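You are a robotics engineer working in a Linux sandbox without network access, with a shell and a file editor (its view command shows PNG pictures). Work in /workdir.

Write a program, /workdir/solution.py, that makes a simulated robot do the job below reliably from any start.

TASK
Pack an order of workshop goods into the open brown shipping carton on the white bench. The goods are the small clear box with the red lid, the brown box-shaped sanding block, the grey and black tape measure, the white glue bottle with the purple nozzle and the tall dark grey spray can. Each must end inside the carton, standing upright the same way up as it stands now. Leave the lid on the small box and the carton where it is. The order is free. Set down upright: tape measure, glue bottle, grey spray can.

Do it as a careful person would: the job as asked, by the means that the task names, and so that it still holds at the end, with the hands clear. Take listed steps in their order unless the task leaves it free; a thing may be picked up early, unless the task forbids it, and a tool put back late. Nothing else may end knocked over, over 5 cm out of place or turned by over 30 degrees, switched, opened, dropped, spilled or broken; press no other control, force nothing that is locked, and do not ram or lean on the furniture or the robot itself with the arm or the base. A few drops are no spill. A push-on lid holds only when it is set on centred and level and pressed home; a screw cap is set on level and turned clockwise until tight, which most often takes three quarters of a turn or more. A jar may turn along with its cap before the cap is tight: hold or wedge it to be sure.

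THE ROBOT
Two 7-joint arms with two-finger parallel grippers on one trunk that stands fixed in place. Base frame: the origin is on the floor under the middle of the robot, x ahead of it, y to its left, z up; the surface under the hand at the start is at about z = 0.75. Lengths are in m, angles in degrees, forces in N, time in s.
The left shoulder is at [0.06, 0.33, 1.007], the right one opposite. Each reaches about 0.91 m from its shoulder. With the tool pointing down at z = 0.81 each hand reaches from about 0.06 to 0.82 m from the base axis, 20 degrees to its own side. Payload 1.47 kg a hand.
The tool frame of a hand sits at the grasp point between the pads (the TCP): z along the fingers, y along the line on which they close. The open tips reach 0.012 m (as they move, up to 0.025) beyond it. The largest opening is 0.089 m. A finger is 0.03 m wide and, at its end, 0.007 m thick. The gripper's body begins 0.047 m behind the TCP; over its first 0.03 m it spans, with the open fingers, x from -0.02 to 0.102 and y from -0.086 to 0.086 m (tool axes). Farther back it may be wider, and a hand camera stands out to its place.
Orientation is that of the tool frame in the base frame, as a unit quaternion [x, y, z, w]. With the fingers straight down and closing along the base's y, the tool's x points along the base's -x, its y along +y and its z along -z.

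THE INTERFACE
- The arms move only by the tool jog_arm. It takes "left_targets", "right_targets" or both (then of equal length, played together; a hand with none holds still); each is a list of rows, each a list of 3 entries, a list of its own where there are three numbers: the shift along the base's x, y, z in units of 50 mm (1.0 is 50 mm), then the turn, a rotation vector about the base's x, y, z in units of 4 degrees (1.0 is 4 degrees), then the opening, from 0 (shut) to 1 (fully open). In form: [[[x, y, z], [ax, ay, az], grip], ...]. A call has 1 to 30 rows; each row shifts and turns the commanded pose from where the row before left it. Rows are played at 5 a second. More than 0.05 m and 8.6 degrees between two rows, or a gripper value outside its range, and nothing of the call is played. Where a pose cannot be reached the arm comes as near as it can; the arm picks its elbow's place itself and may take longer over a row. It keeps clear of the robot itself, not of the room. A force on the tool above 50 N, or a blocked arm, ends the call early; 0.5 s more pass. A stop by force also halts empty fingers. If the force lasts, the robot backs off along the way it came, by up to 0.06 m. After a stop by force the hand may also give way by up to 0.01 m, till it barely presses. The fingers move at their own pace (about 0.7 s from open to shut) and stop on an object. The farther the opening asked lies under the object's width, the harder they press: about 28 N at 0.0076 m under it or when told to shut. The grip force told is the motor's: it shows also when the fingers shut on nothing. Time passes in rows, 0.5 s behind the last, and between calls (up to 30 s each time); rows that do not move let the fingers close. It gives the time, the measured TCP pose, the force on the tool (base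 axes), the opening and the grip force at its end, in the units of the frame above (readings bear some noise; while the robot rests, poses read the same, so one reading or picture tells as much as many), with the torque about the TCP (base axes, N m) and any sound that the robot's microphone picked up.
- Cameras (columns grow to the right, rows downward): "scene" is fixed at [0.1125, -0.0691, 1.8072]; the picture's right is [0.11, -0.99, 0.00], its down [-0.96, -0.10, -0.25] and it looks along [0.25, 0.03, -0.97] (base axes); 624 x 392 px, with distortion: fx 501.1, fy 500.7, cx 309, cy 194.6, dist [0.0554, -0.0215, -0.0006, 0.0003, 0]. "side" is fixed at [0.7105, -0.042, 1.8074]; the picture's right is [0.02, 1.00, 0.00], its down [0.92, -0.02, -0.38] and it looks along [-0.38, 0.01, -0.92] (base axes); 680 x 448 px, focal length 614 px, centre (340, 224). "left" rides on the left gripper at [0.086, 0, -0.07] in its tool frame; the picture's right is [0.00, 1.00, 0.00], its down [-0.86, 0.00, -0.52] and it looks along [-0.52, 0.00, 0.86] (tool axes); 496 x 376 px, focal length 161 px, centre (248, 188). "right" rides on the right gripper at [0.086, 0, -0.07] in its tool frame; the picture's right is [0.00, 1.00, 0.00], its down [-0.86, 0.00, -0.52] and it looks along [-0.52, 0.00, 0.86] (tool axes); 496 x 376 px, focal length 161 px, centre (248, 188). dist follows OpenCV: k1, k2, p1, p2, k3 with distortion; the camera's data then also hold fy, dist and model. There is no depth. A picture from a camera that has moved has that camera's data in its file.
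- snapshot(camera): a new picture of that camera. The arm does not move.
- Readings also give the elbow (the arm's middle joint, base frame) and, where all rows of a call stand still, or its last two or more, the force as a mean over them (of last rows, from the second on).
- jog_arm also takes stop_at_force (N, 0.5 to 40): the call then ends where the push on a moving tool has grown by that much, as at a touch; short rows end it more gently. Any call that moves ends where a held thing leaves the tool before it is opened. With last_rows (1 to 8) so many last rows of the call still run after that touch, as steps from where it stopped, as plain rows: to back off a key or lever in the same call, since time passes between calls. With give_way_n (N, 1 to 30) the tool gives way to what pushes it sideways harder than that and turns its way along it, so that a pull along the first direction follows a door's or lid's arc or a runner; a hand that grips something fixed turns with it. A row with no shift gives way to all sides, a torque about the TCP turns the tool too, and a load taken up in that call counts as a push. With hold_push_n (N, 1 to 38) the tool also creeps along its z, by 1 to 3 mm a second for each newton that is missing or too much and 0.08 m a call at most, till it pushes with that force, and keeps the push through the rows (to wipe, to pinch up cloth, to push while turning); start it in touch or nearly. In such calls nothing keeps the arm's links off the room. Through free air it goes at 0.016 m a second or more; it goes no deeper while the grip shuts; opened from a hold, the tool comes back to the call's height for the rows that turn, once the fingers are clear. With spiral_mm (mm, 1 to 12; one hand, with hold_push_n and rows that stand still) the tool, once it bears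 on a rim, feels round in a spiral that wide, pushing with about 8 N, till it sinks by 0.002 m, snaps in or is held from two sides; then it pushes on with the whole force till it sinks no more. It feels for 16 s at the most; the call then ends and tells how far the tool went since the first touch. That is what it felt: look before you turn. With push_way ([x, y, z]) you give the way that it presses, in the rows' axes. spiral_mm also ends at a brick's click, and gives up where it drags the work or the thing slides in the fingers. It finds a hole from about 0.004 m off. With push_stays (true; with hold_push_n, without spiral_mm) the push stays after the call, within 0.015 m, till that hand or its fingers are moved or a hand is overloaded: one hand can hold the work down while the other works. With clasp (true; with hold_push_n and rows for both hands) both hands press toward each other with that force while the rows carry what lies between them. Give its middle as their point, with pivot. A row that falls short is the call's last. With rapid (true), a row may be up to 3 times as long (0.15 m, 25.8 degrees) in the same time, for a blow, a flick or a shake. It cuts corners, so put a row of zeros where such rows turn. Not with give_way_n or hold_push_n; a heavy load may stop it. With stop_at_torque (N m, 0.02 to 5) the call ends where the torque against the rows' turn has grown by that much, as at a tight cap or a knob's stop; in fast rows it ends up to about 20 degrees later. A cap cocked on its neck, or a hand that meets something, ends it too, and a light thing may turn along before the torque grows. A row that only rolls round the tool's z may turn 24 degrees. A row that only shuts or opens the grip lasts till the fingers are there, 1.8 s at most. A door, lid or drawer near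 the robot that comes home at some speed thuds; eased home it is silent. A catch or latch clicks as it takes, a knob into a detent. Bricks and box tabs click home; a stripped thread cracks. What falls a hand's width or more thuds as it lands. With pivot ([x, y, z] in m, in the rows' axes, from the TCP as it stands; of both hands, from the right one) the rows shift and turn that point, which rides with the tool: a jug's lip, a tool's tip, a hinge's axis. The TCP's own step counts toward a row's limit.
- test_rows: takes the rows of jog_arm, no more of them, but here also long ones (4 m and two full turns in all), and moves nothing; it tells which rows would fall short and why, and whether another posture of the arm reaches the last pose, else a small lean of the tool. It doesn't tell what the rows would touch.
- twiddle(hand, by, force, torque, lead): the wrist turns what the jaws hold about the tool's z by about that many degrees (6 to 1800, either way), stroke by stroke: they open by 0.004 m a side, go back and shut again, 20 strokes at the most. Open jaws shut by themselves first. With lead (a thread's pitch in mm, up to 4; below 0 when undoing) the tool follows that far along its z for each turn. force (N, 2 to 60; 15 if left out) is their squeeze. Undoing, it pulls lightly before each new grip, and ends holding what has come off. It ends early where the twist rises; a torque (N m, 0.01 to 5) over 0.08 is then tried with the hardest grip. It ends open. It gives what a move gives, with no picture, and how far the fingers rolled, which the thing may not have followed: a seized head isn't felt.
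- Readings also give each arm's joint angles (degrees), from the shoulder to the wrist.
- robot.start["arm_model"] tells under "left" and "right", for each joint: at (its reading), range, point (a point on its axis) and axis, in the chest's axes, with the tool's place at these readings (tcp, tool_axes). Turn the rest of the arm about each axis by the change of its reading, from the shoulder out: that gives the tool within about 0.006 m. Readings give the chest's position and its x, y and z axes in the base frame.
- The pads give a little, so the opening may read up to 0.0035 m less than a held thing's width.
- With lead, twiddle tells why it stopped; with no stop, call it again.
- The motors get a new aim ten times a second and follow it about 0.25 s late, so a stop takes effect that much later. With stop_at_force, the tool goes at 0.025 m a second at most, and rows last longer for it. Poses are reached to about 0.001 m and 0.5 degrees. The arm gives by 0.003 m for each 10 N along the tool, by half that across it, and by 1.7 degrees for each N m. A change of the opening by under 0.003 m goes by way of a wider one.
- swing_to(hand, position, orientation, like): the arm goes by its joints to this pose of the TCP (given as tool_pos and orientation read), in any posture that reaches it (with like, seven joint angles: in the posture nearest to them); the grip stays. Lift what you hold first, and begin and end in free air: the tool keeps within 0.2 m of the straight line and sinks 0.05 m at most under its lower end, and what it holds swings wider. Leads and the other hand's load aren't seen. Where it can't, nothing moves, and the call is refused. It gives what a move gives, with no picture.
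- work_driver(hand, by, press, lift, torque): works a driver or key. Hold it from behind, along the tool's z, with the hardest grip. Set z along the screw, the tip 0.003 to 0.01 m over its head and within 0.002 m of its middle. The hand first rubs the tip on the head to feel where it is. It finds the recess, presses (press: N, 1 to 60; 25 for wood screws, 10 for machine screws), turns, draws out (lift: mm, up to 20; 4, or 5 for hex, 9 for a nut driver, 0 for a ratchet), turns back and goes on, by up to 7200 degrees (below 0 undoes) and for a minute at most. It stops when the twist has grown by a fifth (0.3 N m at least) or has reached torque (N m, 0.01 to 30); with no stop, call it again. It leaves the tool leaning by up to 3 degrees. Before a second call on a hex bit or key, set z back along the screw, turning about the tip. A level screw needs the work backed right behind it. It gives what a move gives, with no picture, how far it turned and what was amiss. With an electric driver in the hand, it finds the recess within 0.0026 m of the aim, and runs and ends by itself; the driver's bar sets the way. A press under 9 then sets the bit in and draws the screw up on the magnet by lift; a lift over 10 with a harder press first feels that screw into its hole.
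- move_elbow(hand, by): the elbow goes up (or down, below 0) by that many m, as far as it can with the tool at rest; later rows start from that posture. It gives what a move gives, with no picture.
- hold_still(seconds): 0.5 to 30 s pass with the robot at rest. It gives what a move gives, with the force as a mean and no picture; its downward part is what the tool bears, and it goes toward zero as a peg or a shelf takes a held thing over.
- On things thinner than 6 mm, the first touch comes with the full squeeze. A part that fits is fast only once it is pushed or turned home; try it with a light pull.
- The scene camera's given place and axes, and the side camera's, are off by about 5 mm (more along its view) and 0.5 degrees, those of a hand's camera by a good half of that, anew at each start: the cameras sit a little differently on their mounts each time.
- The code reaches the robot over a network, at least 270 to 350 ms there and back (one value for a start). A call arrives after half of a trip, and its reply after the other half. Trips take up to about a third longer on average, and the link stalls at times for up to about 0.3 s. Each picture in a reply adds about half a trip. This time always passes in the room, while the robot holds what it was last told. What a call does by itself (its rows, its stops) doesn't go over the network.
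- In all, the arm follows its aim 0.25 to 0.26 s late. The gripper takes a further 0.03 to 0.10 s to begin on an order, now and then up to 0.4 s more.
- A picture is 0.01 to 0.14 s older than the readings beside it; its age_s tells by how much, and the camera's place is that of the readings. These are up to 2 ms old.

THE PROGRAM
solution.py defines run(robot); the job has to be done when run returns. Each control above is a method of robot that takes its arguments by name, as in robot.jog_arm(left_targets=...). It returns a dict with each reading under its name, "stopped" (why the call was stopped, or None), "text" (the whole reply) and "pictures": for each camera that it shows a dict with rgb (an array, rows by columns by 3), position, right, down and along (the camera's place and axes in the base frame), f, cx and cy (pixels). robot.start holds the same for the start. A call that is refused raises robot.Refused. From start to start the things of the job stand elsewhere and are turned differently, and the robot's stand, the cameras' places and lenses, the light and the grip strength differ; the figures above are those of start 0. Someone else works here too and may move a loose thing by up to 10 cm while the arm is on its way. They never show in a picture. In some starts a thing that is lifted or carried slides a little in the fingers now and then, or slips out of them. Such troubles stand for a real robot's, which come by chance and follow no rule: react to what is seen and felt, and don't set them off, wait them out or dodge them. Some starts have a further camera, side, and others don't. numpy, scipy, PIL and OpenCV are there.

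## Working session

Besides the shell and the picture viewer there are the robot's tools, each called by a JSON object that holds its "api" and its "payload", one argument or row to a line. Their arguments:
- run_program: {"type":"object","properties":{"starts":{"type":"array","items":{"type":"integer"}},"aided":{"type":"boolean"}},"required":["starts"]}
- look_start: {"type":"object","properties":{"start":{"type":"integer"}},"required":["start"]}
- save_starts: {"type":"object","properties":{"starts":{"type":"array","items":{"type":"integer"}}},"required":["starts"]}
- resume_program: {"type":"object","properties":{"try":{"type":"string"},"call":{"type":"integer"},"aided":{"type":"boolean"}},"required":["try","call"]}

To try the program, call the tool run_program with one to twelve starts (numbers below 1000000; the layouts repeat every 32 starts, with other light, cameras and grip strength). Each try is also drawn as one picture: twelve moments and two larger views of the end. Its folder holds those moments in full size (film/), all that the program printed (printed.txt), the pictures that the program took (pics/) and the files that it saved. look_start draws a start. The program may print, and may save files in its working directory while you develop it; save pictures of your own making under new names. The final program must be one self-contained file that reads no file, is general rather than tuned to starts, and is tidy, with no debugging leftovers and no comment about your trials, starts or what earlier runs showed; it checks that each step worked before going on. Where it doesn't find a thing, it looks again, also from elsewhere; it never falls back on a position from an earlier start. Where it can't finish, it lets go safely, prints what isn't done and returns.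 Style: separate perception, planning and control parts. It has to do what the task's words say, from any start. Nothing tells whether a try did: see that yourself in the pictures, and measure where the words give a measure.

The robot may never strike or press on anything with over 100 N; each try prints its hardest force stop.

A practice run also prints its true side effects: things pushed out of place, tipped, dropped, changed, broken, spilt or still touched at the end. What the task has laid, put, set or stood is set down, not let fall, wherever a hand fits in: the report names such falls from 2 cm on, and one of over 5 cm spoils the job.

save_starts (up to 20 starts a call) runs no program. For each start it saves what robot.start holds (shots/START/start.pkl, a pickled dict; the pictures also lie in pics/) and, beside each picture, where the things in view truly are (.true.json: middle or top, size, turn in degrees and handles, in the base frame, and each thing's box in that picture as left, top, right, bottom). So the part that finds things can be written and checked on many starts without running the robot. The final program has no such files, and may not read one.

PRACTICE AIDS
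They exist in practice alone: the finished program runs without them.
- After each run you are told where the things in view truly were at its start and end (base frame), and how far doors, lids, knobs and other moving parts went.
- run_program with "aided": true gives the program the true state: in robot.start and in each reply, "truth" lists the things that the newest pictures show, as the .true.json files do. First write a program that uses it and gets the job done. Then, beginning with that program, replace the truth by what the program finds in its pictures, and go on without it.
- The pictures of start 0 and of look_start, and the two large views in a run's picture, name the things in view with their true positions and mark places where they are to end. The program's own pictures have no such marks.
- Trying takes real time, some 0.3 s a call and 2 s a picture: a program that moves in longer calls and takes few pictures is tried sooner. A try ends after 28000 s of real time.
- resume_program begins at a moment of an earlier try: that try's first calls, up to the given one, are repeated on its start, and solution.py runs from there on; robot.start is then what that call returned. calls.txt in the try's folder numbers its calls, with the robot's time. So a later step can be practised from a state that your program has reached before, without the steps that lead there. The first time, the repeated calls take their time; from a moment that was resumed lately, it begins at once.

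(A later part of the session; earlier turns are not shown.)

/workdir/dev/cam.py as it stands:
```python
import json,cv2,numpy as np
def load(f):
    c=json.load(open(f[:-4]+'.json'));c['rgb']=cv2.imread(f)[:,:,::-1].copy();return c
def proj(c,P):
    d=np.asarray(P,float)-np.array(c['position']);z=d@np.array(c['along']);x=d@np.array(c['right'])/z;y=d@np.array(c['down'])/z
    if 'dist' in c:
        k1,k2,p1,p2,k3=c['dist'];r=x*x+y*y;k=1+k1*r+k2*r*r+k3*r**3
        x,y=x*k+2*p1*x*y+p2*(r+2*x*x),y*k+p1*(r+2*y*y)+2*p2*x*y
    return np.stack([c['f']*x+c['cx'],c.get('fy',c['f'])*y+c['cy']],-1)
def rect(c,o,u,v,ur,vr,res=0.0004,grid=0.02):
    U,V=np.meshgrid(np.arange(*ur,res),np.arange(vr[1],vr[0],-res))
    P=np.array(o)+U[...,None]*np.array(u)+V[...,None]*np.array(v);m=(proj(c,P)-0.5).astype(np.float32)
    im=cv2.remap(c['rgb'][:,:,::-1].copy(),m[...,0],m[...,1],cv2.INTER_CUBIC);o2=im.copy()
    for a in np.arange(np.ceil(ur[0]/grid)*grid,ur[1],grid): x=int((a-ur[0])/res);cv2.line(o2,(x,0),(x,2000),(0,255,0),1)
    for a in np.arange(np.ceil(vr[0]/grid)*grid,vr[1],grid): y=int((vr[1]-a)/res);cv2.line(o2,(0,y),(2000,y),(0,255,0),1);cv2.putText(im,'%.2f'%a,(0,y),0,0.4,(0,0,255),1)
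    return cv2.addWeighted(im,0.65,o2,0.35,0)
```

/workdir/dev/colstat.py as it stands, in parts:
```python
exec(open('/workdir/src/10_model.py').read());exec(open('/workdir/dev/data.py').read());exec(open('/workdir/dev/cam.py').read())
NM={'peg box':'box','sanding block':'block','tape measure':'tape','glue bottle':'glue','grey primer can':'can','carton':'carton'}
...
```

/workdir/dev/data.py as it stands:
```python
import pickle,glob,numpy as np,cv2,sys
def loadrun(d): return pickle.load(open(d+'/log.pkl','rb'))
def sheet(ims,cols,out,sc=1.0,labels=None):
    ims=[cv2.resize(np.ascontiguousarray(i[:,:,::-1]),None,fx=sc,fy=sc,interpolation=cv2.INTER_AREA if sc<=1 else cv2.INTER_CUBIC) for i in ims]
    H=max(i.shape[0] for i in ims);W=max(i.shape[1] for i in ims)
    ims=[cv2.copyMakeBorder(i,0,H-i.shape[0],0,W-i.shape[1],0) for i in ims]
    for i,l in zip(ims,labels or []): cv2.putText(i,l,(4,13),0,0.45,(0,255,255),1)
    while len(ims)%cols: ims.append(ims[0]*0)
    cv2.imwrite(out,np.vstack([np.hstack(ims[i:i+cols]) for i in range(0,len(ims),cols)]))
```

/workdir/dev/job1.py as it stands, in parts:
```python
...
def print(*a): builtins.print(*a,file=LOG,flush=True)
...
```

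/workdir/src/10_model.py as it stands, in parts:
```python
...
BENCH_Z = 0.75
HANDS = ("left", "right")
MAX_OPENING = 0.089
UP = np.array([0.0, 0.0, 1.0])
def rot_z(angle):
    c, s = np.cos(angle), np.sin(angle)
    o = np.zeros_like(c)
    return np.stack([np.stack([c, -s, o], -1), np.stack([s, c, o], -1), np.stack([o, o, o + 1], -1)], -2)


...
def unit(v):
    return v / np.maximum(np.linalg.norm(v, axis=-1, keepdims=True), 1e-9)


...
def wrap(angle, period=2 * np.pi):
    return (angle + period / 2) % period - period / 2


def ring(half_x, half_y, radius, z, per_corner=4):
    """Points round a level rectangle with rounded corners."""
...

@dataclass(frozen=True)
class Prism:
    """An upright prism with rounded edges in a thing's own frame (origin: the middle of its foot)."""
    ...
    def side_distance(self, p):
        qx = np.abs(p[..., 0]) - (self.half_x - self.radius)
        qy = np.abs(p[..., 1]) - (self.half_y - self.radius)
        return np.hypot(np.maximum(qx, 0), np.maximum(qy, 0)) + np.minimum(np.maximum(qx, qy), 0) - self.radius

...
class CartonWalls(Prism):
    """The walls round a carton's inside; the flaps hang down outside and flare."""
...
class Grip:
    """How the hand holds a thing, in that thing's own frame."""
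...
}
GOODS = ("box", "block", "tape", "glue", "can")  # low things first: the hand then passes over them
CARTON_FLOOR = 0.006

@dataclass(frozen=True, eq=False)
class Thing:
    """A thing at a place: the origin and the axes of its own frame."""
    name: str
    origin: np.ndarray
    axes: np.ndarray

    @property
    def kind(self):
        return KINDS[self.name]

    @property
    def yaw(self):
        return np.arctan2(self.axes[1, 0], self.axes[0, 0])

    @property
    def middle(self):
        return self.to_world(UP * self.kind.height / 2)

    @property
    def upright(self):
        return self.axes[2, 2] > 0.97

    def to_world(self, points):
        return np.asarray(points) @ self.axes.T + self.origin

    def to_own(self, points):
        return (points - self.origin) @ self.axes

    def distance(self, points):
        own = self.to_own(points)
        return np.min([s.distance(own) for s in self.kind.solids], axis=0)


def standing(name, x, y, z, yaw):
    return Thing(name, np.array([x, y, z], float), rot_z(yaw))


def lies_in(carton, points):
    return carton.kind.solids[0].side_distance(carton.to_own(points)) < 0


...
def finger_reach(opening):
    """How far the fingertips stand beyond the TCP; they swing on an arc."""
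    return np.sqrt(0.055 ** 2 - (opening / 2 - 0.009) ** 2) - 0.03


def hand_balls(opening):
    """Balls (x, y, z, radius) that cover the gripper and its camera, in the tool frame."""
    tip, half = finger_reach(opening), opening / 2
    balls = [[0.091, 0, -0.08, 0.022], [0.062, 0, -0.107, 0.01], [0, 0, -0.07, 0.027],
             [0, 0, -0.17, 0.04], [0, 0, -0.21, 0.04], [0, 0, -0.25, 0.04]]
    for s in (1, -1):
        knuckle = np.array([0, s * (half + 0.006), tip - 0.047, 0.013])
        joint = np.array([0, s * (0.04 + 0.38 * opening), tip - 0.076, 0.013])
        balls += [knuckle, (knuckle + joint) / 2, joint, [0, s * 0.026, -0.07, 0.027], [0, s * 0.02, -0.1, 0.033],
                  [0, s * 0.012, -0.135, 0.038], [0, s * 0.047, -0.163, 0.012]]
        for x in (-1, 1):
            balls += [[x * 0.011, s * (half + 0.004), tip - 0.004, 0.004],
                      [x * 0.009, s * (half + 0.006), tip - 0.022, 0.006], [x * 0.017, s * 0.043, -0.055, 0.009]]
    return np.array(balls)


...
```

View /workdir/tmp/g.png

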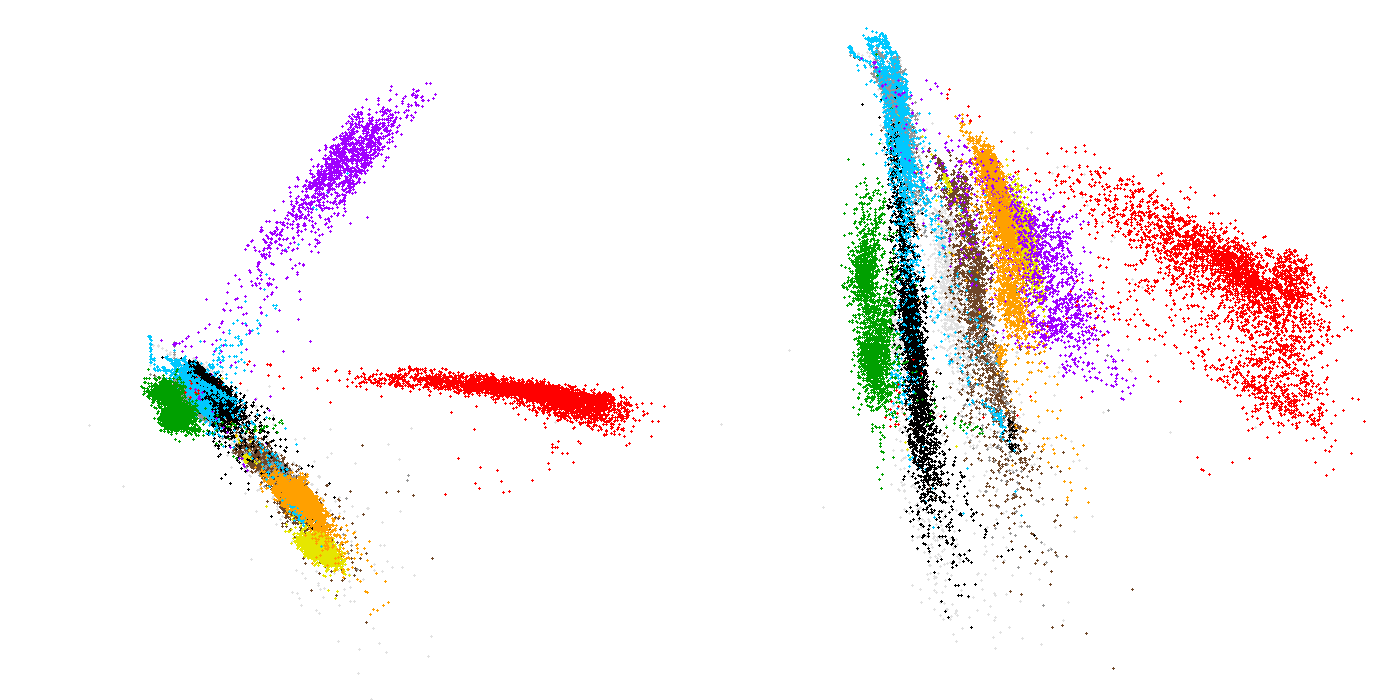

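```bash
cd /workdir; python3 - <<'EOF'
import pickle,numpy as np
np.set_printoptions(precision=3,suppress=True,linewidth=200)
S=pickle.load(open('tmp/S.pkl','rb'))
for k in sorted(S):
    p=S[k];L=p[:,0];w=(p[:,1]-p[:,2])/2;t=(p[:,1]+p[:,2])/2
    out=[]
    for v in(w,t):
        m=np.ones(len(v),bool)
        for _ in range(5):
            c=np.polyfit(L[m],v[m],1);r=v-np.polyval(c,L);m=np.abs(r)<2.5*1.48*np.median(np.abs(r))
        out.append('slope %.3f at0 %.3f med %.3f sd %.3f'%(c[0],c[1],np.median(v),1.48*np.median(np.abs(r))))
    print('%-10s L %.2f sd %.2f |'%(k,np.median(L),1.48*np.median(np.abs(L-np.median(L)))),' | '.join(out))
exec(open('dev/data.py').read());exec(open('dev/cam.py').read())
ims=[]
for f,o in(('runs/010_start0/pics/028_left.png',[0.371,0.274,0.75]),('runs/010_start0/pics/026_left.png',[0.371,0.274,0.75])):
    c=load(f);d=np.array(o)-c['position'];d[2]=0;d/=np.linalg.norm(d)
    ims.append(rect(c,o,[d[1],-d[0],0],(0,0,1),(-0.06,0.06),(-0.02,0.25),res=0.0004,grid=0.01)[:,:,::-1])
L=loadrun('runs/012_start22')['log']
for e in L:
    if e['tag'] in('near glue','at glue'):
        c=e['pic'];o=[0.437,0.357,0.75];d=np.array(o)-c['position'];d[2]=0;d/=np.linalg.norm(d)
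        ims.append(rect(c,o,[d[1],-d[0],0],(0,0,1),(-0.06,0.06),(-0.02,0.25),res=0.0004,grid=0.01)[:,:,::-1])
ims=[np.clip(i*1.8,0,255).astype(np.uint8) for i in ims]
sheet(ims,4,'tmp/g.png')
EOF
```

```text
bench      L -0.03 sd 0.15 | slope -0.163 at0 -0.006 med 0.001 sd 0.015 | slope 0.004 at0 -0.006 med -0.007 sd 0.009
black      L -1.03 sd 0.33 | slope -0.077 at0 -0.077 med 0.001 sd 0.016 | slope 0.021 at0 0.049 med 0.029 sd 0.013
black_in   L -1.45 sd 0.36 | slope -0.077 at0 -0.087 med 0.019 sd 0.019 | slope 0.015 at0 0.052 med 0.032 sd 0.011
brown      L -0.87 sd 0.42 | slope -0.132 at0 0.092 med 0.199 sd 0.033 | slope 0.015 at0 -0.005 med -0.016 sd 0.017
coir       L -0.59 sd 0.10 | slope -0.140 at0 0.290 med 0.374 sd 0.016 | slope -0.017 at0 -0.082 med -0.070 sd 0.012
cork       L -0.39 sd 0.13 | slope -0.143 at0 0.213 med 0.269 sd 0.018 | slope -0.015 at0 -0.037 med -0.031 sd 0.011
cork_in    L -0.67 sd 0.23 | slope -0.089 at0 0.226 med 0.287 sd 0.020 | slope 0.009 at0 -0.016 med -0.022 sd 0.010
green      L -1.07 sd 0.25 | slope -0.093 at0 -0.117 med -0.015 sd 0.021 | slope 0.052 at0 0.008 med -0.045 sd 0.014
green_in   L -0.79 sd 0.08 | slope -0.164 at0 -0.180 med -0.055 sd 0.013 | slope -0.000 at0 -0.031 med -0.031 sd 0.008
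other      L -0.83 sd 0.47 | slope -0.063 at0 0.028 med 0.111 sd 0.099 | slope -0.008 at0 -0.007 med -0.007 sd 0.024
purple     L -0.73 sd 0.29 | slope 0.002 at0 -0.170 med -0.171 sd 0.033 | slope -0.283 at0 0.298 med 0.525 sd 0.093
purple_in  L -0.92 sd 0.34 | slope 0.012 at0 -0.170 med -0.180 sd 0.022 | slope -0.398 at0 0.216 med 0.587 sd 0.066
red        L -0.74 sd 0.14 | slope -0.471 at0 0.056 med 0.405 sd 0.039 | slope -0.346 at0 0.172 med 0.429 sd 0.032
red_in     L -0.99 sd 0.28 | slope -0.268 at0 0.151 med 0.429 sd 0.060 | slope -0.148 at0 0.277 med 0.435 sd 0.049
white      L -0.16 sd 0.33 | slope -0.069 at0 -0.033 med -0.017 sd 0.030 | slope 0.025 at0 0.017 med 0.015 sd 0.014
white_in   L -0.38 sd 0.25 | slope -0.163 at0 -0.050 med 0.005 sd 0.007 | slope 0.007 at0 0.030 med 0.027 sd 0.008
```

View /workdir/tmp/g.png

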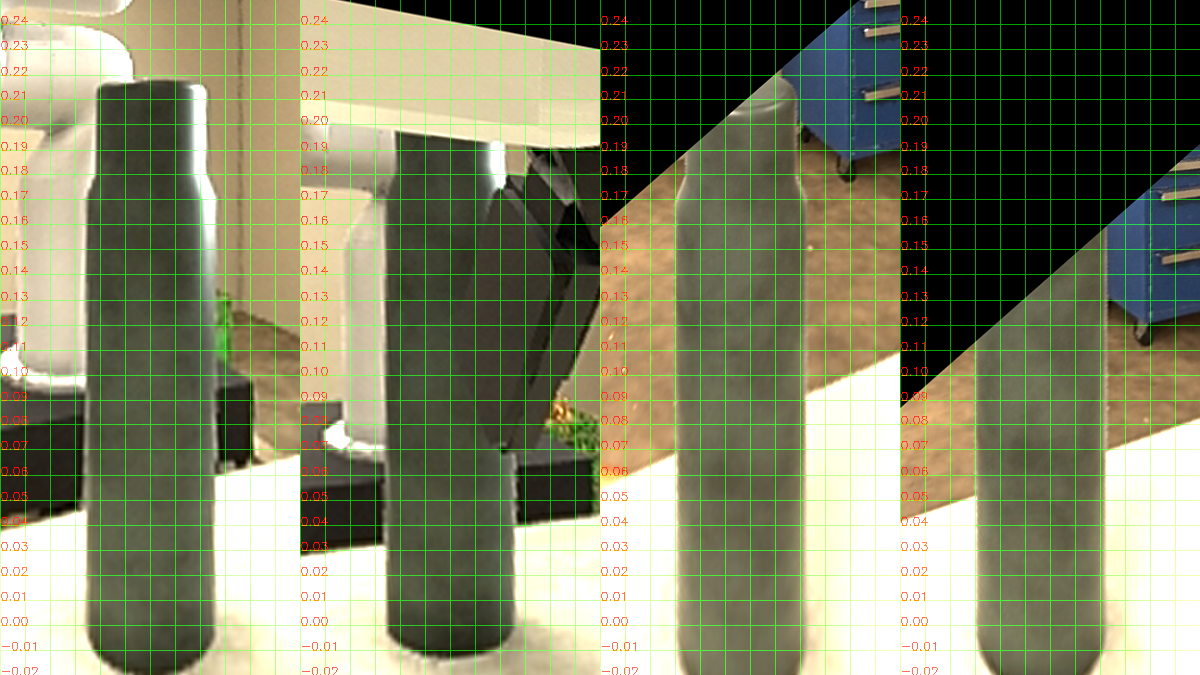

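```bash
cd /workdir; python3 - <<'EOF'
s=open('src/10_model.py').read()
a=s.index('@dataclass(frozen=True)\nclass Kind:');b=s.index('GOODS = (')
new='''@dataclass(frozen=True, eq=False)
class Kind:
    label: str
    solids: tuple        # what it fills
    parts: tuple = ()    # what it looks like: (colour, corners of a convex piece)
    grips: tuple = ()    # for when it stands upright
    falls: tuple = ()    # the turns (degrees about its x and y) after which it can lie
    righting: tuple = () # grips for when it lies
    symmetry: float = np.pi  # the turn after which it looks the same when upright

    @property
    def height(self):
        return max(s.top for s in self.solids)

    def balls(self):
        return np.vstack([s.balls() for s in self.solids])


def loft(*rings):
    return np.vstack([ring(*r) for r in rings])


def grips(z, width, opening, headings, leans, shifts=(0,), skews=(0,)):
    return tuple(Grip((shift, 0.0, z), np.radians(heading), np.radians(lean), width, opening, askew=np.radians(skew),
                      cost=0.00005 * lean + 0.25 * abs(shift) + 0.0004 * abs(skew))
                 for skew in skews for shift in shifts for lean in leans for heading in headings)


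def righting_grips(z, width, opening, leans, stand_off, cost=0.0):
    """Grips from the side with fingers that close along the thing's x, stand_off short of its middle."""
    return tuple(Grip((0.0, -side * way * stand_off, z), side * np.pi / 2, way * np.radians(lean), width, opening,
                      cost=cost + 0.0001 * abs(lean - 55)) for side in (1, -1) for way in (1, -1) for lean in leans)


# The box's lid is wider than the hand opens, so it is held by the latch tab at one of its ends:
# the closing fingers slide along the lid's corners until they lie on the tab's two edges.
TAB_GRIPS = tuple(Grip((end * 0.088, 0.0, 0.06), heading, 0.0, 0.05, MAX_OPENING, (-end * 0.005, 0.0, 0.0))
                  for end in (1, -1) for heading in (0.0, np.pi))
TAPE_CASE = np.array([[0.035 * np.cos(a), y, 0.033 + 0.034 * np.sin(a)] for a in np.linspace(0, np.pi, 11)
                      for y in (-0.015, 0.015)] + [[x, y, 0] for x in (-0.036, 0.036) for y in (-0.015, 0.015)])
ALL_ROUND = range(0, 360, 15)
EITHER_FACE = ((90, 0), (-90, 0))

KINDS = {
    "box": Kind("small box with the red lid", (Prism(0.085, 0.049, 0.03, 0, 0.068),),
                (("red", loft((0.085, 0.049, 0.028, 0.053), (0.083, 0.047, 0.028, 0.068))),), TAB_GRIPS),
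    "block": Kind("sanding block", (Prism(0.055, 0.031, 0.003, 0, 0.03),),
                  (("cork", loft((0.055, 0.031, 0.002, 0), (0.055, 0.031, 0.002, 0.03))),),
                  grips(0.028, 0.062, MAX_OPENING, (0, 180), (0, 15), (0, -0.025, 0.025), (0, -12, 12))),
    "tape": Kind("tape measure", (Prism(0.036, 0.016, 0.004, 0, 0.067),), (("black", TAPE_CASE),),
                 grips(0.048, 0.032, 0.06, (0, 180), (0, 15, 30), (0, -0.015, 0.015), (0, -20, 20)),
                 EITHER_FACE[:1], righting_grips(0.036, 0.071, MAX_OPENING, (45, 55, 65), 0.012)),
    "glue": Kind("glue bottle", (Prism(0.033, 0.021, 0.016, 0, 0.118), Prism(0.015, 0.015, 0.015, 0.118, 0.175)),
                 (("white", loft((0.033, 0.021, 0.016, 0), (0.033, 0.021, 0.016, 0.095), (0.012, 0.012, 0.012, 0.135))),
                  ("purple", loft((0.015, 0.015, 0.015, 0.137), (0.015, 0.015, 0.015, 0.151))),
                  ("purple", loft((0.007, 0.007, 0.007, 0.151), (0.004, 0.004, 0.004, 0.175)))),
                 grips(0.155, 0.03, 0.064, ALL_ROUND, (0, 15, 30)),
                 EITHER_FACE[:1], righting_grips(0.08, 0.065, MAX_OPENING, (60, 70, 80, 90), 0.008)),
    "can": Kind("spray can", (Prism(0.026, 0.026, 0.026, 0, 0.215),),
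                (("green", loft((0.026, 0.026, 0.026, 0), (0.026, 0.026, 0.026, 0.171))),
                 ("green", loft((0.0225, 0.0225, 0.0225, 0.171), (0.0225, 0.0225, 0.0225, 0.215)))),
                grips(0.182, 0.052, 0.085, ALL_ROUND, (0, 15, 30)),
                EITHER_FACE[:1], righting_grips(0.125, 0.052, 0.085, (60, 70, 80, 90), 0.004), symmetry=0.0),
    "carton": Kind("carton", (CartonWalls(0.161, 0.121, 0.0, 0, 0.22),)),
}
'''
s=s[:a]+new+s[b:]
s=s.replace('''    for s in (1, -1):
        knuckle''','''    balls += [[-0.046 * np.cos(a), 0.046 * np.sin(a), z, 0.014]
              for a in np.radians([-60, -30, 0, 30, 60]) for z in (-0.094, -0.125, -0.16)]
    for s in (1, -1):
        knuckle''').replace("[[0.091, 0, -0.08, 0.022],","[[0.091, 0, -0.083, 0.022],")
open('src/10_model.py','w').write(s)
EOF
cat > src/20_perception.py <<'EOF'


# ======================================================================================
# Perception
# ======================================================================================

# Colours as logarithms of their ratio to the bench top: brightness, warmth (red less blue) and
# tint (red and blue less green); first the usual values, then their spread.
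PALETTE = {
    "bench": ((-0.05, 0.0, -0.006), (0.25, 0.025, 0.013)),
    "shade": ((-0.55, -0.02, 0.003), (0.25, 0.03, 0.014)),
    "floor": ((-0.8, 0.03, 0.01), (0.4, 0.035, 0.02)),
    "fibre": ((-0.6, 0.308, -0.058), (0.2, 0.025, 0.016)),
    "brown": ((-0.9, 0.11, 0.0), (0.5, 0.035, 0.018)),
    "cork": ((-0.5, 0.222, -0.02), (0.3, 0.028, 0.016)),
    "black": ((-1.2, -0.12, 0.052), (0.45, 0.04, 0.02)),
    "green": ((-1.0, -0.135, -0.022), (0.35, 0.035, 0.02)),
    "white": ((-0.15, -0.04, 0.022), (0.3, 0.025, 0.015)),
    "purple": ((-0.8, -0.26, 0.55), (0.35, 0.07, 0.16)),
    "red": ((-0.85, 0.32, 0.45), (0.35, 0.09, 0.1)),
}
WORK_AREA = np.array([[0.17, -0.62], [0.92, 0.62]])
DIRECTIONS = np.array([[np.cos(a), np.sin(a)] for a in (np.arange(20) + 0.37) * np.pi / 10], np.float32)
NEIGHBOURS = np.array([[x, y, a] for x in (0, -1, 1) for y in (0, -1, 1) for a in (0, -1, 1)], float)


def grid(low, high, step):
    axes = [np.arange(a, b + 1e-9, step) for a, b in zip(low, high)]
    return np.stack(np.meshgrid(*axes), -1).reshape(-1, len(axes))


def put(points, spots):
    """The points (K, 3) set on each spot (x, y, z, yaw): an array (N, K, 3)."""
    return (points @ rot_z(-spots[:, 3]) + spots[:, None, :3]).astype(np.float32)


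def sample(image, pixels):
    flat = pixels.reshape(-1, 2).astype(np.float32)
    padded = np.pad(flat, ((0, -len(flat) % 1024), (0, 0))).reshape(-1, 1024, 2)
    values = cv2.remap(image, padded, None, cv2.INTER_LINEAR)
    return values.reshape((-1,) + image.shape[2:])[:len(flat)].reshape(pixels.shape[:-1] + image.shape[2:])


class View:
    """A hand camera's picture as colour classes, without what the hand and its load hide."""

    def __init__(self, picture, hiding, bench_colour=None):
        self.position = np.array(picture["position"], np.float32)
        self.axes = np.array([picture["right"], picture["down"], picture["along"]], np.float32).T
        self.focal, self.centre = picture["f"], np.array([picture["cx"], picture["cy"]], np.float32) - 0.5
        rgb = cv2.GaussianBlur(picture["rgb"].astype(np.float32), (0, 0), 0.7)
        self.clear = np.pad(np.ones((rgb.shape[0] - 4, rgb.shape[1] - 4), np.float32), 2)
        for corners in hiding:
            hull = cv2.convexHull(self.project(corners)[0].round().astype(np.int32))
            cv2.fillConvexPoly(self.clear, hull, 0)
        self.bench_colour = self.measure_bench(rgb) if bench_colour is None else bench_colour
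        red, green, blue = np.moveaxis(np.log((rgb + 6) / (self.bench_colour + 6)), -1, 0)
        bright = (red + green + blue) / 3
        self.shades = np.dstack([bright, (red - blue) / 2 + 0.11 * bright, (red + blue) / 2 - green - 0.02 * bright])
        odds = {name: (1 + (((self.shades - np.float32(usual)) / np.float32(spread)) ** 2).sum(-1) / 5) ** -4
                / np.prod(spread, dtype=np.float32) for name, (usual, spread) in PALETTE.items()}
        total = sum(odds.values()) + 0.3
        self.shares = {name: (value / total).astype(np.float32) for name, value in odds.items()}

    def measure_bench(self, rgb):
        """The bench top's colour: it is the larger and brighter part of the work area."""
        pixels = self.project(grid((0.3, -0.4, BENCH_Z), (0.8, 0.4, BENCH_Z), 0.015))[0]
        colours = sample(rgb, pixels)[sample(self.clear, pixels) > 0.9]
        colours = colours[colours[:, 2] >= np.percentile(colours[:, 2], 55)]
        unclipped = colours[colours.max(1) <= max(244, np.percentile(colours.max(1), 15))]
        hue = np.median(unclipped / unclipped[:, 2:], axis=0)
        return (hue * np.median(colours[:, 2])).astype(np.float32)

    def project(self, points):
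        """Pixels and depths; what lies behind the camera lands far outside the picture."""
        own = (points - self.position) @ self.axes
        depth = np.maximum(own[..., 2], 0.004)
        return own[..., :2] * (self.focal / depth)[..., None] + self.centre, depth

    def sees(self, points, pixels, carton):
        """1 where nothing known lies between the camera and the point."""
        seen = sample(self.clear, pixels)
        if carton is None:
            return seen
        walls, own = carton.kind.solids[0], carton.to_own(points)
        ray = carton.to_own(self.position) - own + 1e-9
        inside = walls.side_distance(own) < 0
        half = np.where(inside[..., None], -0.003, 0.02) + [walls.half_x, walls.half_y]
        near, far = (-half - own[..., :2]) / ray[..., :2], (half - own[..., :2]) / ray[..., :2]
        enter, leave = np.minimum(near, far).max(-1), np.maximum(near, far).min(-1)
        rim = np.clip((walls.top - own[..., 2]) / np.maximum(ray[..., 2], 1e-6), 0, 1)
        return seen * np.where(inside, leave > rim, (enter > leave) | (leave < 0) | (enter > rim))

    def edge(self, inner, outer):
        """From 0 to 1: how much the colour changes between the two pixels."""
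        step = np.linalg.norm((sample(self.shades, inner) - sample(self.shades, outer)) * [1, 2.5, 2.5], axis=-1)
        return step / (step + 0.25)

    def outline(self, corners, count):
        """Evenly spaced points (N, count, 3) round the silhouette of convex pieces (N, K, 3), their pixels,
        the outward directions there, and how far each silhouette reaches in the DIRECTIONS."""
        pixels = self.project(corners)[0]
        reach = pixels @ DIRECTIONS.T
        rows, farthest = np.arange(len(corners))[:, None], reach.argmax(1)
        hull, flat = corners[rows, farthest], pixels[rows, farthest]
        sides = np.roll(hull, -1, 1) - hull
        lengths = np.linalg.norm(sides, axis=-1)
        ends = np.cumsum(lengths, 1)
        marks = ends[:, -1:] * (np.arange(count, dtype=np.float32) + 0.5) / count
        side = np.minimum((marks[..., None] > ends[:, None]).sum(-1), len(DIRECTIONS) - 1)
        share = 1 - (ends[rows, side] - marks) / np.maximum(lengths[rows, side], 1e-6)
        points = hull[rows, side] + share[..., None] * sides[rows, side]
        along = unit((np.roll(flat, -1, 1) - flat)[rows, side])
        return points, along[..., ::-1] * np.float32([1, -1]), reach.max(1)


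def hand_outlines(position, axes, opening):
    """The convex pieces of the hand that its own camera sees."""
    tip, half = finger_reach(opening), opening / 2
    pieces = [[[x, y, z] for x in (-0.1, 0.04) for y in (-0.1, 0.1) for z in (-0.083, -0.075)]]
    for s in (1, -1):
        knuckle = [[x, s * (half + y), tip - 0.04] for x in (-0.02, 0.02) for y in (-0.006, 0.021)]
        pieces += [knuckle + [[x, s * (half + y), tip + 0.003] for x in (-0.018, 0.018) for y in (-0.003, 0.011)],
                   knuckle + [[x, s * y, tip - 0.085] for x in (-0.022, 0.024) for y in (0, 0.06 + 0.38 * opening)]]
    return [np.array(piece) @ axes.T + position for piece in pieces]


class Rest:
    """One way in which a thing can rest on a level surface."""

    def __init__(self, name, turn=(0, 0)):
        kind = KINDS[name]
        self.name, self.axes = name, Rotation.from_euler("xy", turn, degrees=True).as_matrix()
        self.period = 2 * np.pi if any(turn) else kind.symmetry
        balls = kind.balls()
        self.origin = -self.axes @ UP * kind.height / 2
        self.origin[2] = -((balls[:, :3] @ self.axes.T)[:, 2] - balls[:, 3]).min()
        self.parts = [(colour, corners @ self.axes.T + self.origin) for colour, corners in kind.parts]

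    def thing(self, spot):
        return Thing(self.name, rot_z(spot[3]) @ self.origin + spot[:3], rot_z(spot[3]) @ self.axes)

    def spot(self, thing):
        turn = thing.axes @ self.axes.T
        return np.r_[thing.origin - turn @ self.origin, np.arctan2(turn[1, 0], turn[0, 0])]

    def votes(self, views, spots, carton):
        """A quick measure: how much of the right colour lies at a few points inside the thing."""
        total, weight = 0, 0
        for colour, corners in self.parts[:2]:
            middle = corners.mean(0)
            cores = put(0.35 * middle + 0.65 * corners[np.linspace(0, len(corners) - 1, 7).astype(int)], spots)
            for view in views:
                pixels = view.project(cores)[0]
                seen = view.sees(cores, pixels, carton)
                total, weight = total + (seen * sample(view.shares[colour], pixels)).sum(1), weight + seen.sum(1)
        return total / (weight + 3)

    def match(self, views, spots, carton, slack):
        """From 0 to 1, how well the thing's outline on each spot lies on borders of its colours, given
        an error of slack; and in how many views' worth it is seen."""
        total, weight, count = 0, 0, 40
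        for view in views:
            outlines = [view.outline(put(corners, spots), count) for _, corners in self.parts]
            for i, ((colour, _), (points, outward, _)) in enumerate(zip(self.parts, outlines)):
                pixels, depth = view.project(points)
                gap = np.maximum(slack * view.focal / depth, 1.2)[..., None] * outward
                inner, outer = pixels - gap, pixels + gap
                seen = view.sees(points, outer, carton) * sample(view.clear, inner)
                for j, (other, _) in enumerate(self.parts):
                    if j > i or (j < i and other == colour):
                        seen = seen * (outer @ DIRECTIONS.T > outlines[j][2][:, None]).any(-1)
                share = view.shares[colour]
                within = 0.7 * sample(share, inner) + 0.3 * sample(share, 0.7 * inner + 0.3 * pixels.mean(1)[:, None])
                value = 0.6 * (within - sample(share, outer)) + 0.6 * view.edge(inner, outer) * (0.3 + 0.7 * within)
                worth = self.worth[i] / count
                total, weight = total + worth * (seen * value).sum(1), weight + worth * seen.sum(1)
        return total / (weight + 0.15), weight

    @property
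    def worth(self):
        sizes = np.array([np.ptp(corners, axis=0).sum() for _, corners in self.parts]) ** 0.7
        return sizes / sizes.sum()


RESTS = {name: [Rest(name)] + [Rest(name, turn) for turn in KINDS[name].falls] for name in GOODS}


def climb(measure, spots, step, turn, rounds):
    """Moves each spot (x, y, z, yaw) to a near peak of measure(spots); returns the spots and the peaks."""
    moves = np.insert(NEIGHBOURS * [step, step, turn], 2, 0, axis=1)[NEIGHBOURS[:, 2] * (turn == 0) == 0]
    for _ in range(rounds):
        trials = spots[:, None] + moves
        values = measure(trials.reshape(-1, 4)).reshape(len(spots), -1)
        best = values.argmax(1)
        spots = trials[np.arange(len(spots)), best]
        if not best.any():
            break
    return spots, values.max(1)


def distinct(spots, values, count, apart, turn):
    """The best spots, of which no two are alike."""
    kept = []
    for spot in spots[np.argsort(-values)[:40 * count]]:
        if all(np.hypot(*(spot - k)[:2]) > apart or abs(wrap(spot[3] - k[3])) > turn for k in kept):
            kept.append(spot)
            if len(kept) == count:
                break
    return np.array(kept)


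@dataclass(frozen=True)
class Sighting:
    thing: Thing
    quality: float
    cover: float


def on_surface(places, yaws, carton):
    """Spots at all places (x, y) and yaws, on the bench or on the carton's floor."""
    feet = np.c_[places, np.full(len(places), BENCH_Z)]
    feet[:, 2] += CARTON_FLOOR * lies_in(carton, feet)
    return np.c_[np.repeat(feet, len(yaws), 0), np.tile(yaws, len(feet))]


def settle(rest, views, spots, carton):
    """The best fit near any of the spots."""
    for slack, keep in ((0.006, 8), (0.003, 4), (0.0015, 2), (0.0007, 2)):
        spots, values = climb(lambda s: rest.match(views, s, carton, slack)[0], spots, 0.6 * slack,
                              15 * slack * (rest.period > 0), 5)
        spots = distinct(spots, values, keep, 0.004, 0.15)
    values, covers = rest.match(views, spots, carton, 0.002)
    return Sighting(rest.thing(spots[0]), values[0], covers[0])


def search(rest, views, carton, area=WORK_AREA):
    """The best fit of a thing that rests in this way anywhere in the area."""
    yaws = np.arange(0, max(rest.period, 0.1), np.pi / 8)
    spots = on_surface(grid(*area, 0.012), yaws, carton)
    spots = spots[np.argsort(-rest.votes(views, spots, carton))[:1200]]
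    spots = distinct(spots, rest.match(views, spots, carton, 0.009)[0], 12, 0.02, 0.7)
    return settle(rest, views, spots, carton)


def rectangle(half_x, half_y, z, count=12):
    """Points along a level rectangle's sides, and the outward directions there."""
    share = (np.arange(count) + 0.5) / count * 2 - 1
    sides = [(np.c_[np.full(count, s), share], (s, 0, 0)) for s in (1, -1)]
    sides += [(np.c_[share, np.full(count, s)], (0, s, 0)) for s in (1, -1)]
    return (np.vstack([np.c_[p * [half_x, half_y], np.full(count, z)] for p, _ in sides]),
            np.repeat([n for _, n in sides], count, 0))


def carton_bulk(views, spots):
    """How much of the carton's inside looks like cardboard, less how much around it does."""
    walls = KINDS["carton"].solids[0]
    inside = np.vstack([rectangle(walls.half_x - 0.015, walls.half_y - 0.015, z, 4)[0] for z in (0.01, walls.top)])
    around = np.vstack([rectangle(walls.half_x + 0.05, walls.half_y + 0.05, z, 4)[0] for z in (0, walls.top)])
    score = 0
    for points, sign in ((put(inside, spots), 1), (put(around, spots), -0.5)):
        total, weight = 0, 0
        for view in views:
            pixels = view.project(points)[0]
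            seen = sample(view.clear, pixels)
            total, weight = total + (seen * sample(view.shares["brown"], pixels)).sum(1), weight + seen.sum(1)
        score = score + sign * total / (weight + 8)
    return score


def carton_rim(views, spots, slack):
    """From 0 to 1, how well the rim lies on edges with cardboard on their inner side; and its cover."""
    walls = KINDS["carton"].solids[0]
    points, outward = rectangle(walls.half_x + 0.0035, walls.half_y + 0.0035, walls.top, 16)
    inner, outer = (put(points + way * (0.0035 + slack) * outward, spots) for way in (-1, 1))
    middle = put(points, spots)
    total, weight = 0, 0
    for view in views:
        a, b, c = (view.project(p)[0] for p in (inner, middle, outer))
        seen = sample(view.clear, a) * sample(view.clear, c) / len(points)
        value = (view.edge(a, b) + view.edge(b, c)) / 2 * (0.3 + 0.7 * sample(view.shares["brown"], a))
        total, weight = total + (seen * value).sum(1), weight + seen.sum(1)
    return total / (weight + 0.15), weight


def settle_carton(views, spot, leeway):
    """The best fit of the carton's rim within leeway of the spot."""
    offsets = grid([-leeway] * 3, [leeway] * 3, 0.005)
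    spots = spot + np.insert(offsets * [1, 1, 5], 2, 0, axis=1)
    spots = distinct(spots, carton_rim(views, spots, 0.005)[0], 6, 0.008, 0.05)
    for slack in (0.004, 0.002):
        spots, values = climb(lambda s: carton_rim(views, s, slack)[0], spots, 0.4 * slack, 2 * slack, 6)
    best = spots[values.argmax()]
    return Sighting(standing("carton", *best), values.max(), carton_rim(views, best[None], 0.002)[1][0])


def search_carton(views):
    places, yaws = grid(*WORK_AREA, 0.025), np.arange(0, np.pi, np.pi / 15)
    spots = np.c_[np.repeat(places, len(yaws), 0), np.full(len(places) * len(yaws), BENCH_Z), np.tile(yaws, len(places))]
    seeds = distinct(spots, carton_bulk(views, spots), 3, 0.04, 0.3)
    seeds = climb(lambda s: carton_bulk(views, s), seeds, 0.008, 0.05, 6)[0]
    return max((settle_carton(views, seed, 0.035) for seed in seeds), key=lambda s: s.quality)
EOF
cat > dev/tperc.py <<'EOF'
import time,sys
for f in('src/10_model','src/20_perception','dev/data'): exec(open(f'/workdir/{f}.py').read())
np.set_printoptions(precision=1,suppress=True,linewidth=200)
NM={'peg box':'box','sanding block':'block','tape measure':'tape','glue bottle':'glue','grey primer can':'can','carton':'carton'}
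def tru(tr): return {NM[t['name']]:t for t in tr if t['name'] in NM}
def mkview(e,wh=None):
    r=e['reading'];h=e['cam']
    return View(e['pic'],hand_outlines(np.array(r[h+'_tool_pos']),Rotation.from_quat(r[h+'_orientation']).as_matrix(),r[h+'_width']),wh)
def err(s,t):
    c=np.array(t.get('centre',t.get('top')));th=s.thing
    e=(th.middle-c)[:2]*1000;a=0 if th.name=='can' else np.degrees(wrap(th.yaw-np.radians(t['yaw']),np.pi))
    return np.r_[e,a]
def fmt(s,t): e=err(s,t);return '%s%s(%.0f,%.0f,%.0f° q%.2f)'%(s.thing.name,'' if s.thing.upright else '/lying',*e,s.quality)
def draw(v,e,things):
    im=e['pic']['rgb'].copy();im[v.clear<.5]//=2
    for t in things:
        P=[t.to_world(c) for _,c in t.kind.parts] or [t.to_world(ring(.1645,.1245,0,.22))]
        for p in P: cv2.polylines(im,[cv2.convexHull((v.project(p)[0]*8).round().astype(np.int32))],True,(0,255,0),1,cv2.LINE_AA,3)
    return im
if __name__=='__main__':
  ims=[]
  for d in sorted(sum((glob.glob('runs/'+a) for a in sys.argv[1:]),[])):
    D=loadrun(d);L=D['log'];T=tru(D['start']['truth']);E=[e for e in L if e['tag']=='survey']
    for e in E: T.update(tru(e['truth']))
    t0=time.time();V=[mkview(e) for e in E];t1=time.time()
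    c=search_carton(V);t2=time.time();out=[fmt(c,T['carton'])];found=[c.thing]
    for n in GOODS:
        ss=[search(r,V,c.thing) for r in RESTS[n]];s=max(ss,key=lambda s:s.quality);found.append(s.thing)
        out.append(fmt(s,T[n])+(' alt%.2f'%min(x.quality for x in ss) if len(ss)>1 else ''))
    print(d[5:],*out,'t %.1f %.1f %.1f'%(t1-t0,t2-t1,time.time()-t2),flush=True)
    ims+=[draw(v,e,found)[:335] for v,e in zip(V,E)]
  sheet(ims[:8],4,'tmp/g.png',0.8)
EOF
python3 dev/tperc.py '01[12]_*'
```

```text
011_start0 carton(41,39,-90° q0.37) box(-1,-4,1° q0.75) block(1,0,2° q0.60) tape(-306,271,88° q0.45) alt0.39 glue(-2,-2,-2° q0.52) alt0.22 can(-3,0,0° q0.56) alt0.32 t 0.2 0.6 5.2
012_start1 carton(40,43,-90° q0.36) box(-4,0,2° q0.67) block(-1,1,-0° q0.61) tape(-2,-0,6° q0.61) alt0.41 glue(-1,3,4° q0.48) alt0.24 can(-3,5,0° q0.63) alt0.43 t 0.1 0.6 5.3
012_start11 carton(3,-6,-3° q0.34) box(-2,2,3° q0.73) block(2,6,-1° q0.52) tape(2,3,-5° q0.63) alt0.44 glue(3,3,-9° q0.53) alt0.41 can(1,4,0° q0.62) alt0.38 t 0.1 0.6 5.1
012_start16 carton(48,45,90° q0.33) box(3,1,-1° q0.73) block(6,3,0° q0.60) tape(3,3,2° q0.55) alt0.44 glue(4,0,12° q0.58) alt0.29 can(0,4,0° q0.57) alt0.42 t 0.1 0.6 4.8
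012_start17 carton(-3,0,0° q0.33) box(0,-1,2° q0.75) block(3,1,2° q0.60) tape(4,-2,-5° q0.57) alt0.39 glue(3,-6,-3° q0.37) alt0.28 can(2,-1,0° q0.54) alt0.37 t 0.1 0.5 4.7
012_start22 carton(45,39,-90° q0.35) box(-2,-0,3° q0.76) block(-1,-2,1° q0.57) tape(-5,-3,3° q0.41) alt0.37 glue(-1,-0,9° q0.47) alt0.24 can(-2,15,0° q0.51) alt0.45 t 0.1 0.5 4.4
012_start28 carton(41,40,89° q0.36) box(-1,-3,2° q0.76) block(0,3,-1° q0.62) tape(-3,3,-13° q0.48) alt0.40 glue(-0,0,6° q0.48) alt0.20 can(0,-2,0° q0.63) alt0.37 t 0.1 0.5 4.2
012_start5 carton(-4,-1,-1° q0.39) box(-4,4,1° q0.84) block(-5,-2,-3° q0.58) tape(-4,5,3° q0.51) alt0.40 glue(-3,0,5° q0.48) alt0.25 can(-5,1,0° q0.57) alt0.39 t 0.1 0.4 4.0
012_start9 carton(-0,-4,-0° q0.35) box(-3,-4,0° q0.68) block(-5,-0,-0° q0.59) tape(-8,-6,14° q0.54) alt0.42 glue(-3,2,-1° q0.49) alt0.21 can(-6,13,0° q0.48) alt0.30 t 0.1 0.5 4.4
```

View /workdir/tmp/g.png

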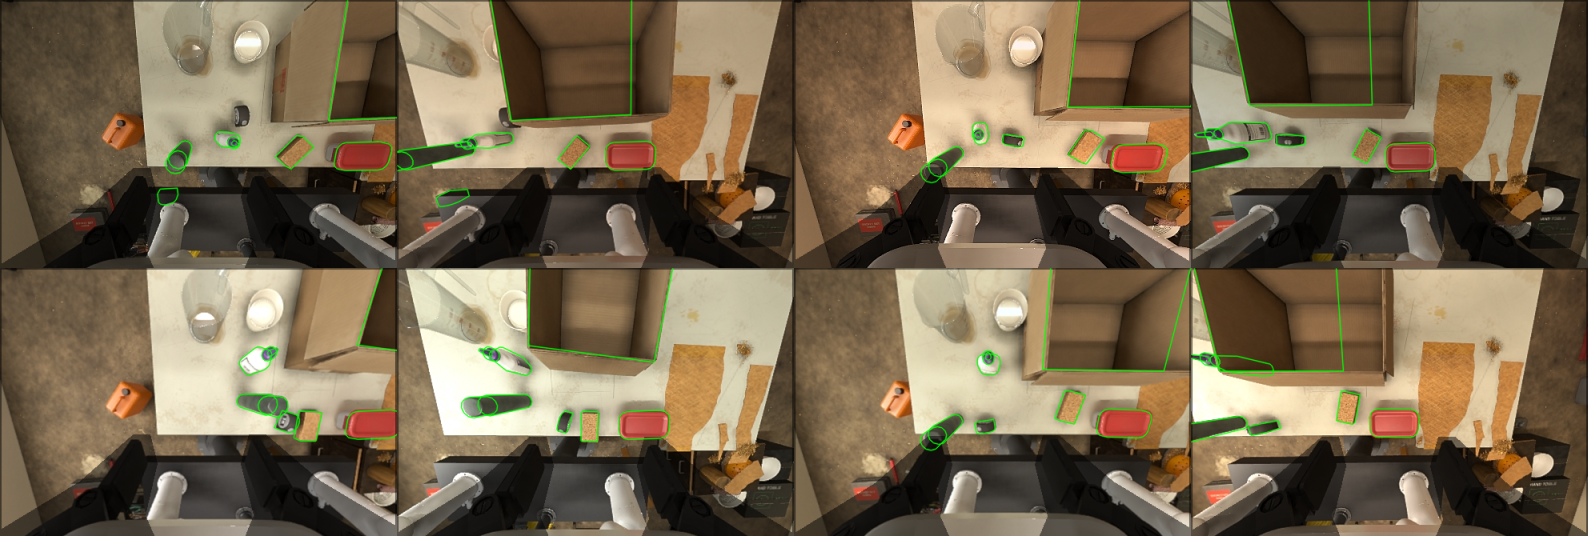

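```bash
cd /workdir; python3 - <<'EOF'
s=open('src/20_perception.py').read()
s=s.replace('''                value = 0.6 * (within - sample(share, outer)) + 0.6 * view.edge(inner, outer) * (0.3 + 0.7 * within)
''','''                value = (0.5 * (within - sample(share, outer)) + 0.25 * within * sample(view.ground, outer)
                         + 0.5 * view.edge(inner, outer) * (0.3 + 0.7 * within))
''')
s=s.replace('''for name, value in odds.items()}

''','''for name, value in odds.items()}
        self.ground = sum(self.shares[name] for name in ("bench", "shade", "brown", "fibre"))

''')
s=s.replace('''    return max((settle_carton(views, seed, 0.035) for seed in seeds), key=lambda s: s.quality)''',
'''    found = [settle_carton(views, seed, 0.035) for seed in seeds]
    bulks = carton_bulk(views, np.array([np.r_[s.thing.origin, s.thing.yaw] for s in found]))
    return found[np.argmax(bulks + [s.quality for s in found])]''')
open('src/20_perception.py','w').write(s)
EOF
cat > dev/tloc.py <<'EOF'
__name__='x';exec(open('/workdir/dev/tperc.py').read())
R={};bad=[]
for d in sorted(sum((glob.glob('runs/'+a) for a in sys.argv[1:]),[])):
    D=loadrun(d);L=D['log'];T=tru(D['start']['truth']);wh={}
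    for e in L:
        T.update(tru(e['truth']))
        if e['cam'] not in HANDS: continue
        if e['tag']=='survey': wh[e['cam']]=mkview(e).bench_colour;continue
        if e['tag'].split()[0] not in('hover','near','at','placed'): continue
        tag,n=e['tag'].split();v=mkview(e,wh[e['cam']]);c=T['carton'];C=standing('carton',*c['top'][:2],.75,np.radians(c['yaw']))
        p=np.array(T[n]['centre'][:2])+[.003,.004];t0=time.time()
        ss=[search(r,[v],C,np.array([p-.12,p+.12])) for r in RESTS[n]];s=ss[0]
        x=np.r_[err(s,T[n]),s.quality*100,ss[-1].quality*100*(len(ss)>1),s.cover*100,time.time()-t0];R.setdefault((n,tag),[]).append(x)
        if np.hypot(*x[:2])>8 or (abs(x[2])>8 and n!='glue'): bad.append((draw(v,e,[s.thing])[:335],d[9:]+' '+e['tag']+str(x[:4])))
        if tag=='placed':
            s=settle_carton([v],np.r_[C.origin+[.01,-.008,0],C.yaw+.03],0.025);x=np.r_[err(s,c),s.quality*100,0,s.cover*100,0];R.setdefault(('carton',n),[]).append(x)
            if np.hypot(*x[:2])>8 or abs(x[2])>2: bad.append((draw(v,e,[s.thing])[:335],d[9:]+' carton'+str(x[:4])))
for k in sorted(R):
    x=np.array(R[k]);r=np.hypot(x[:,0],x[:,1])
    print('%-7s%-7s'%k,len(x),'pos med %.1f max %.1f'%(np.median(r),r.max()),'yaw med %.1f max %.1f'%(np.median(abs(x[:,2])),abs(x[:,2]).max()),'q min %.0f med %.0f'%(x[:,3].min(),np.median(x[:,3])),'alt max %.0f margin %.0f'%(x[:,4].max(),(x[:,3]-x[:,4]).min()),'cover %.0f'%x[:,5].min(),'t %.2f'%x[:,6].mean())
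print(len(bad))
if bad: sheet([b[0] for b in bad[:12]],4,'tmp/g.png',0.8,[b[1] for b in bad])
EOF
python3 dev/tloc.py '01[12]_*'
```

```text
block  at      7 pos med 5.1 max 18.3 yaw med 0.5 max 2.0 q min 39 med 45 alt max 0 margin 39 cover 55 t 0.10
block  hover   9 pos med 3.6 max 4.8 yaw med 0.3 max 0.9 q min 55 med 62 alt max 0 margin 55 cover 100 t 0.09
block  near    8 pos med 3.6 max 9.2 yaw med 0.4 max 3.1 q min 48 med 57 alt max 0 margin 48 cover 100 t 0.09
block  placed  6 pos med 6.0 max 9.3 yaw med 0.7 max 4.5 q min 42 med 50 alt max 0 margin 42 cover 100 t 0.09
box    at      9 pos med 4.6 max 51.9 yaw med 2.5 max 86.7 q min 22 med 53 alt max 0 margin 22 cover 43 t 0.10
box    hover   9 pos med 3.7 max 6.5 yaw med 1.3 max 5.0 q min 48 med 55 alt max 0 margin 48 cover 100 t 0.09
box    near    9 pos med 3.5 max 10.7 yaw med 0.1 max 2.0 q min 51 med 62 alt max 0 margin 51 cover 68 t 0.10
box    placed  7 pos med 5.2 max 9.0 yaw med 2.4 max 5.1 q min 50 med 52 alt max 0 margin 50 cover 85 t 0.09
can    at      6 pos med 1.3 max 3.3 yaw med 0.0 max 0.0 q min 58 med 65 alt max 34 margin 26 cover 73 t 0.29
can    hover   6 pos med 8.0 max 10.6 yaw med 0.0 max 0.0 q min 59 med 63 alt max 21 margin 39 cover 71 t 0.27
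can    near    6 pos med 2.1 max 3.5 yaw med 0.0 max 0.0 q min 54 med 63 alt max 24 margin 30 cover 71 t 0.28
can    placed  4 pos med 10.4 max 10.7 yaw med 0.0 max 0.0 q min 37 med 46 alt max 27 margin 11 cover 72 t 0.26
carton block   6 pos med 2.8 max 5.5 yaw med 0.5 max 1.3 q min 37 med 44 alt max 0 margin 37 cover 39 t 0.00
carton box     7 pos med 3.4 max 5.8 yaw med 0.7 max 2.5 q min 37 med 43 alt max 0 margin 37 cover 44 t 0.00
carton can     4 pos med 4.3 max 7.2 yaw med 0.7 max 1.5 q min 39 med 40 alt max 0 margin 39 cover 52 t 0.00
carton glue    4 pos med 4.2 max 7.0 yaw med 0.9 max 1.1 q min 30 med 36 alt max 0 margin 30 cover 44 t 0.00
carton tape    5 pos med 2.3 max 7.5 yaw med 0.7 max 1.0 q min 36 med 37 alt max 0 margin 36 cover 39 t 0.00
glue   at      5 pos med 1.7 max 4.4 yaw med 3.4 max 8.7 q min 53 med 60 alt max 29 margin 27 cover 72 t 0.58
glue   hover   5 pos med 2.6 max 2.9 yaw med 5.6 max 16.2 q min 43 med 54 alt max 28 margin 16 cover 79 t 0.56
glue   near    5 pos med 1.6 max 3.6 yaw med 1.8 max 5.1 q min 52 med 57 alt max 24 margin 29 cover 72 t 0.56
glue   placed  4 pos med 2.1 max 2.7 yaw med 6.0 max 20.7 q min 33 med 41 alt max 37 margin 7 cover 77 t 0.57
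tape   at      7 pos med 6.4 max 131.5 yaw med 8.6 max 32.4 q min 44 med 56 alt max 58 margin -9 cover 52 t 0.19
tape   hover   7 pos med 3.7 max 4.8 yaw med 3.5 max 7.7 q min 48 med 51 alt max 38 margin 9 cover 100 t 0.17
tape   near    7 pos med 3.3 max 5.7 yaw med 1.2 max 4.7 q min 50 med 55 alt max 53 margin 2 cover 100 t 0.18
tape   placed  5 pos med 4.6 max 8.8 yaw med 6.3 max 8.9 q min 44 med 46 alt max 40 margin 5 cover 100 t 0.17
21
```

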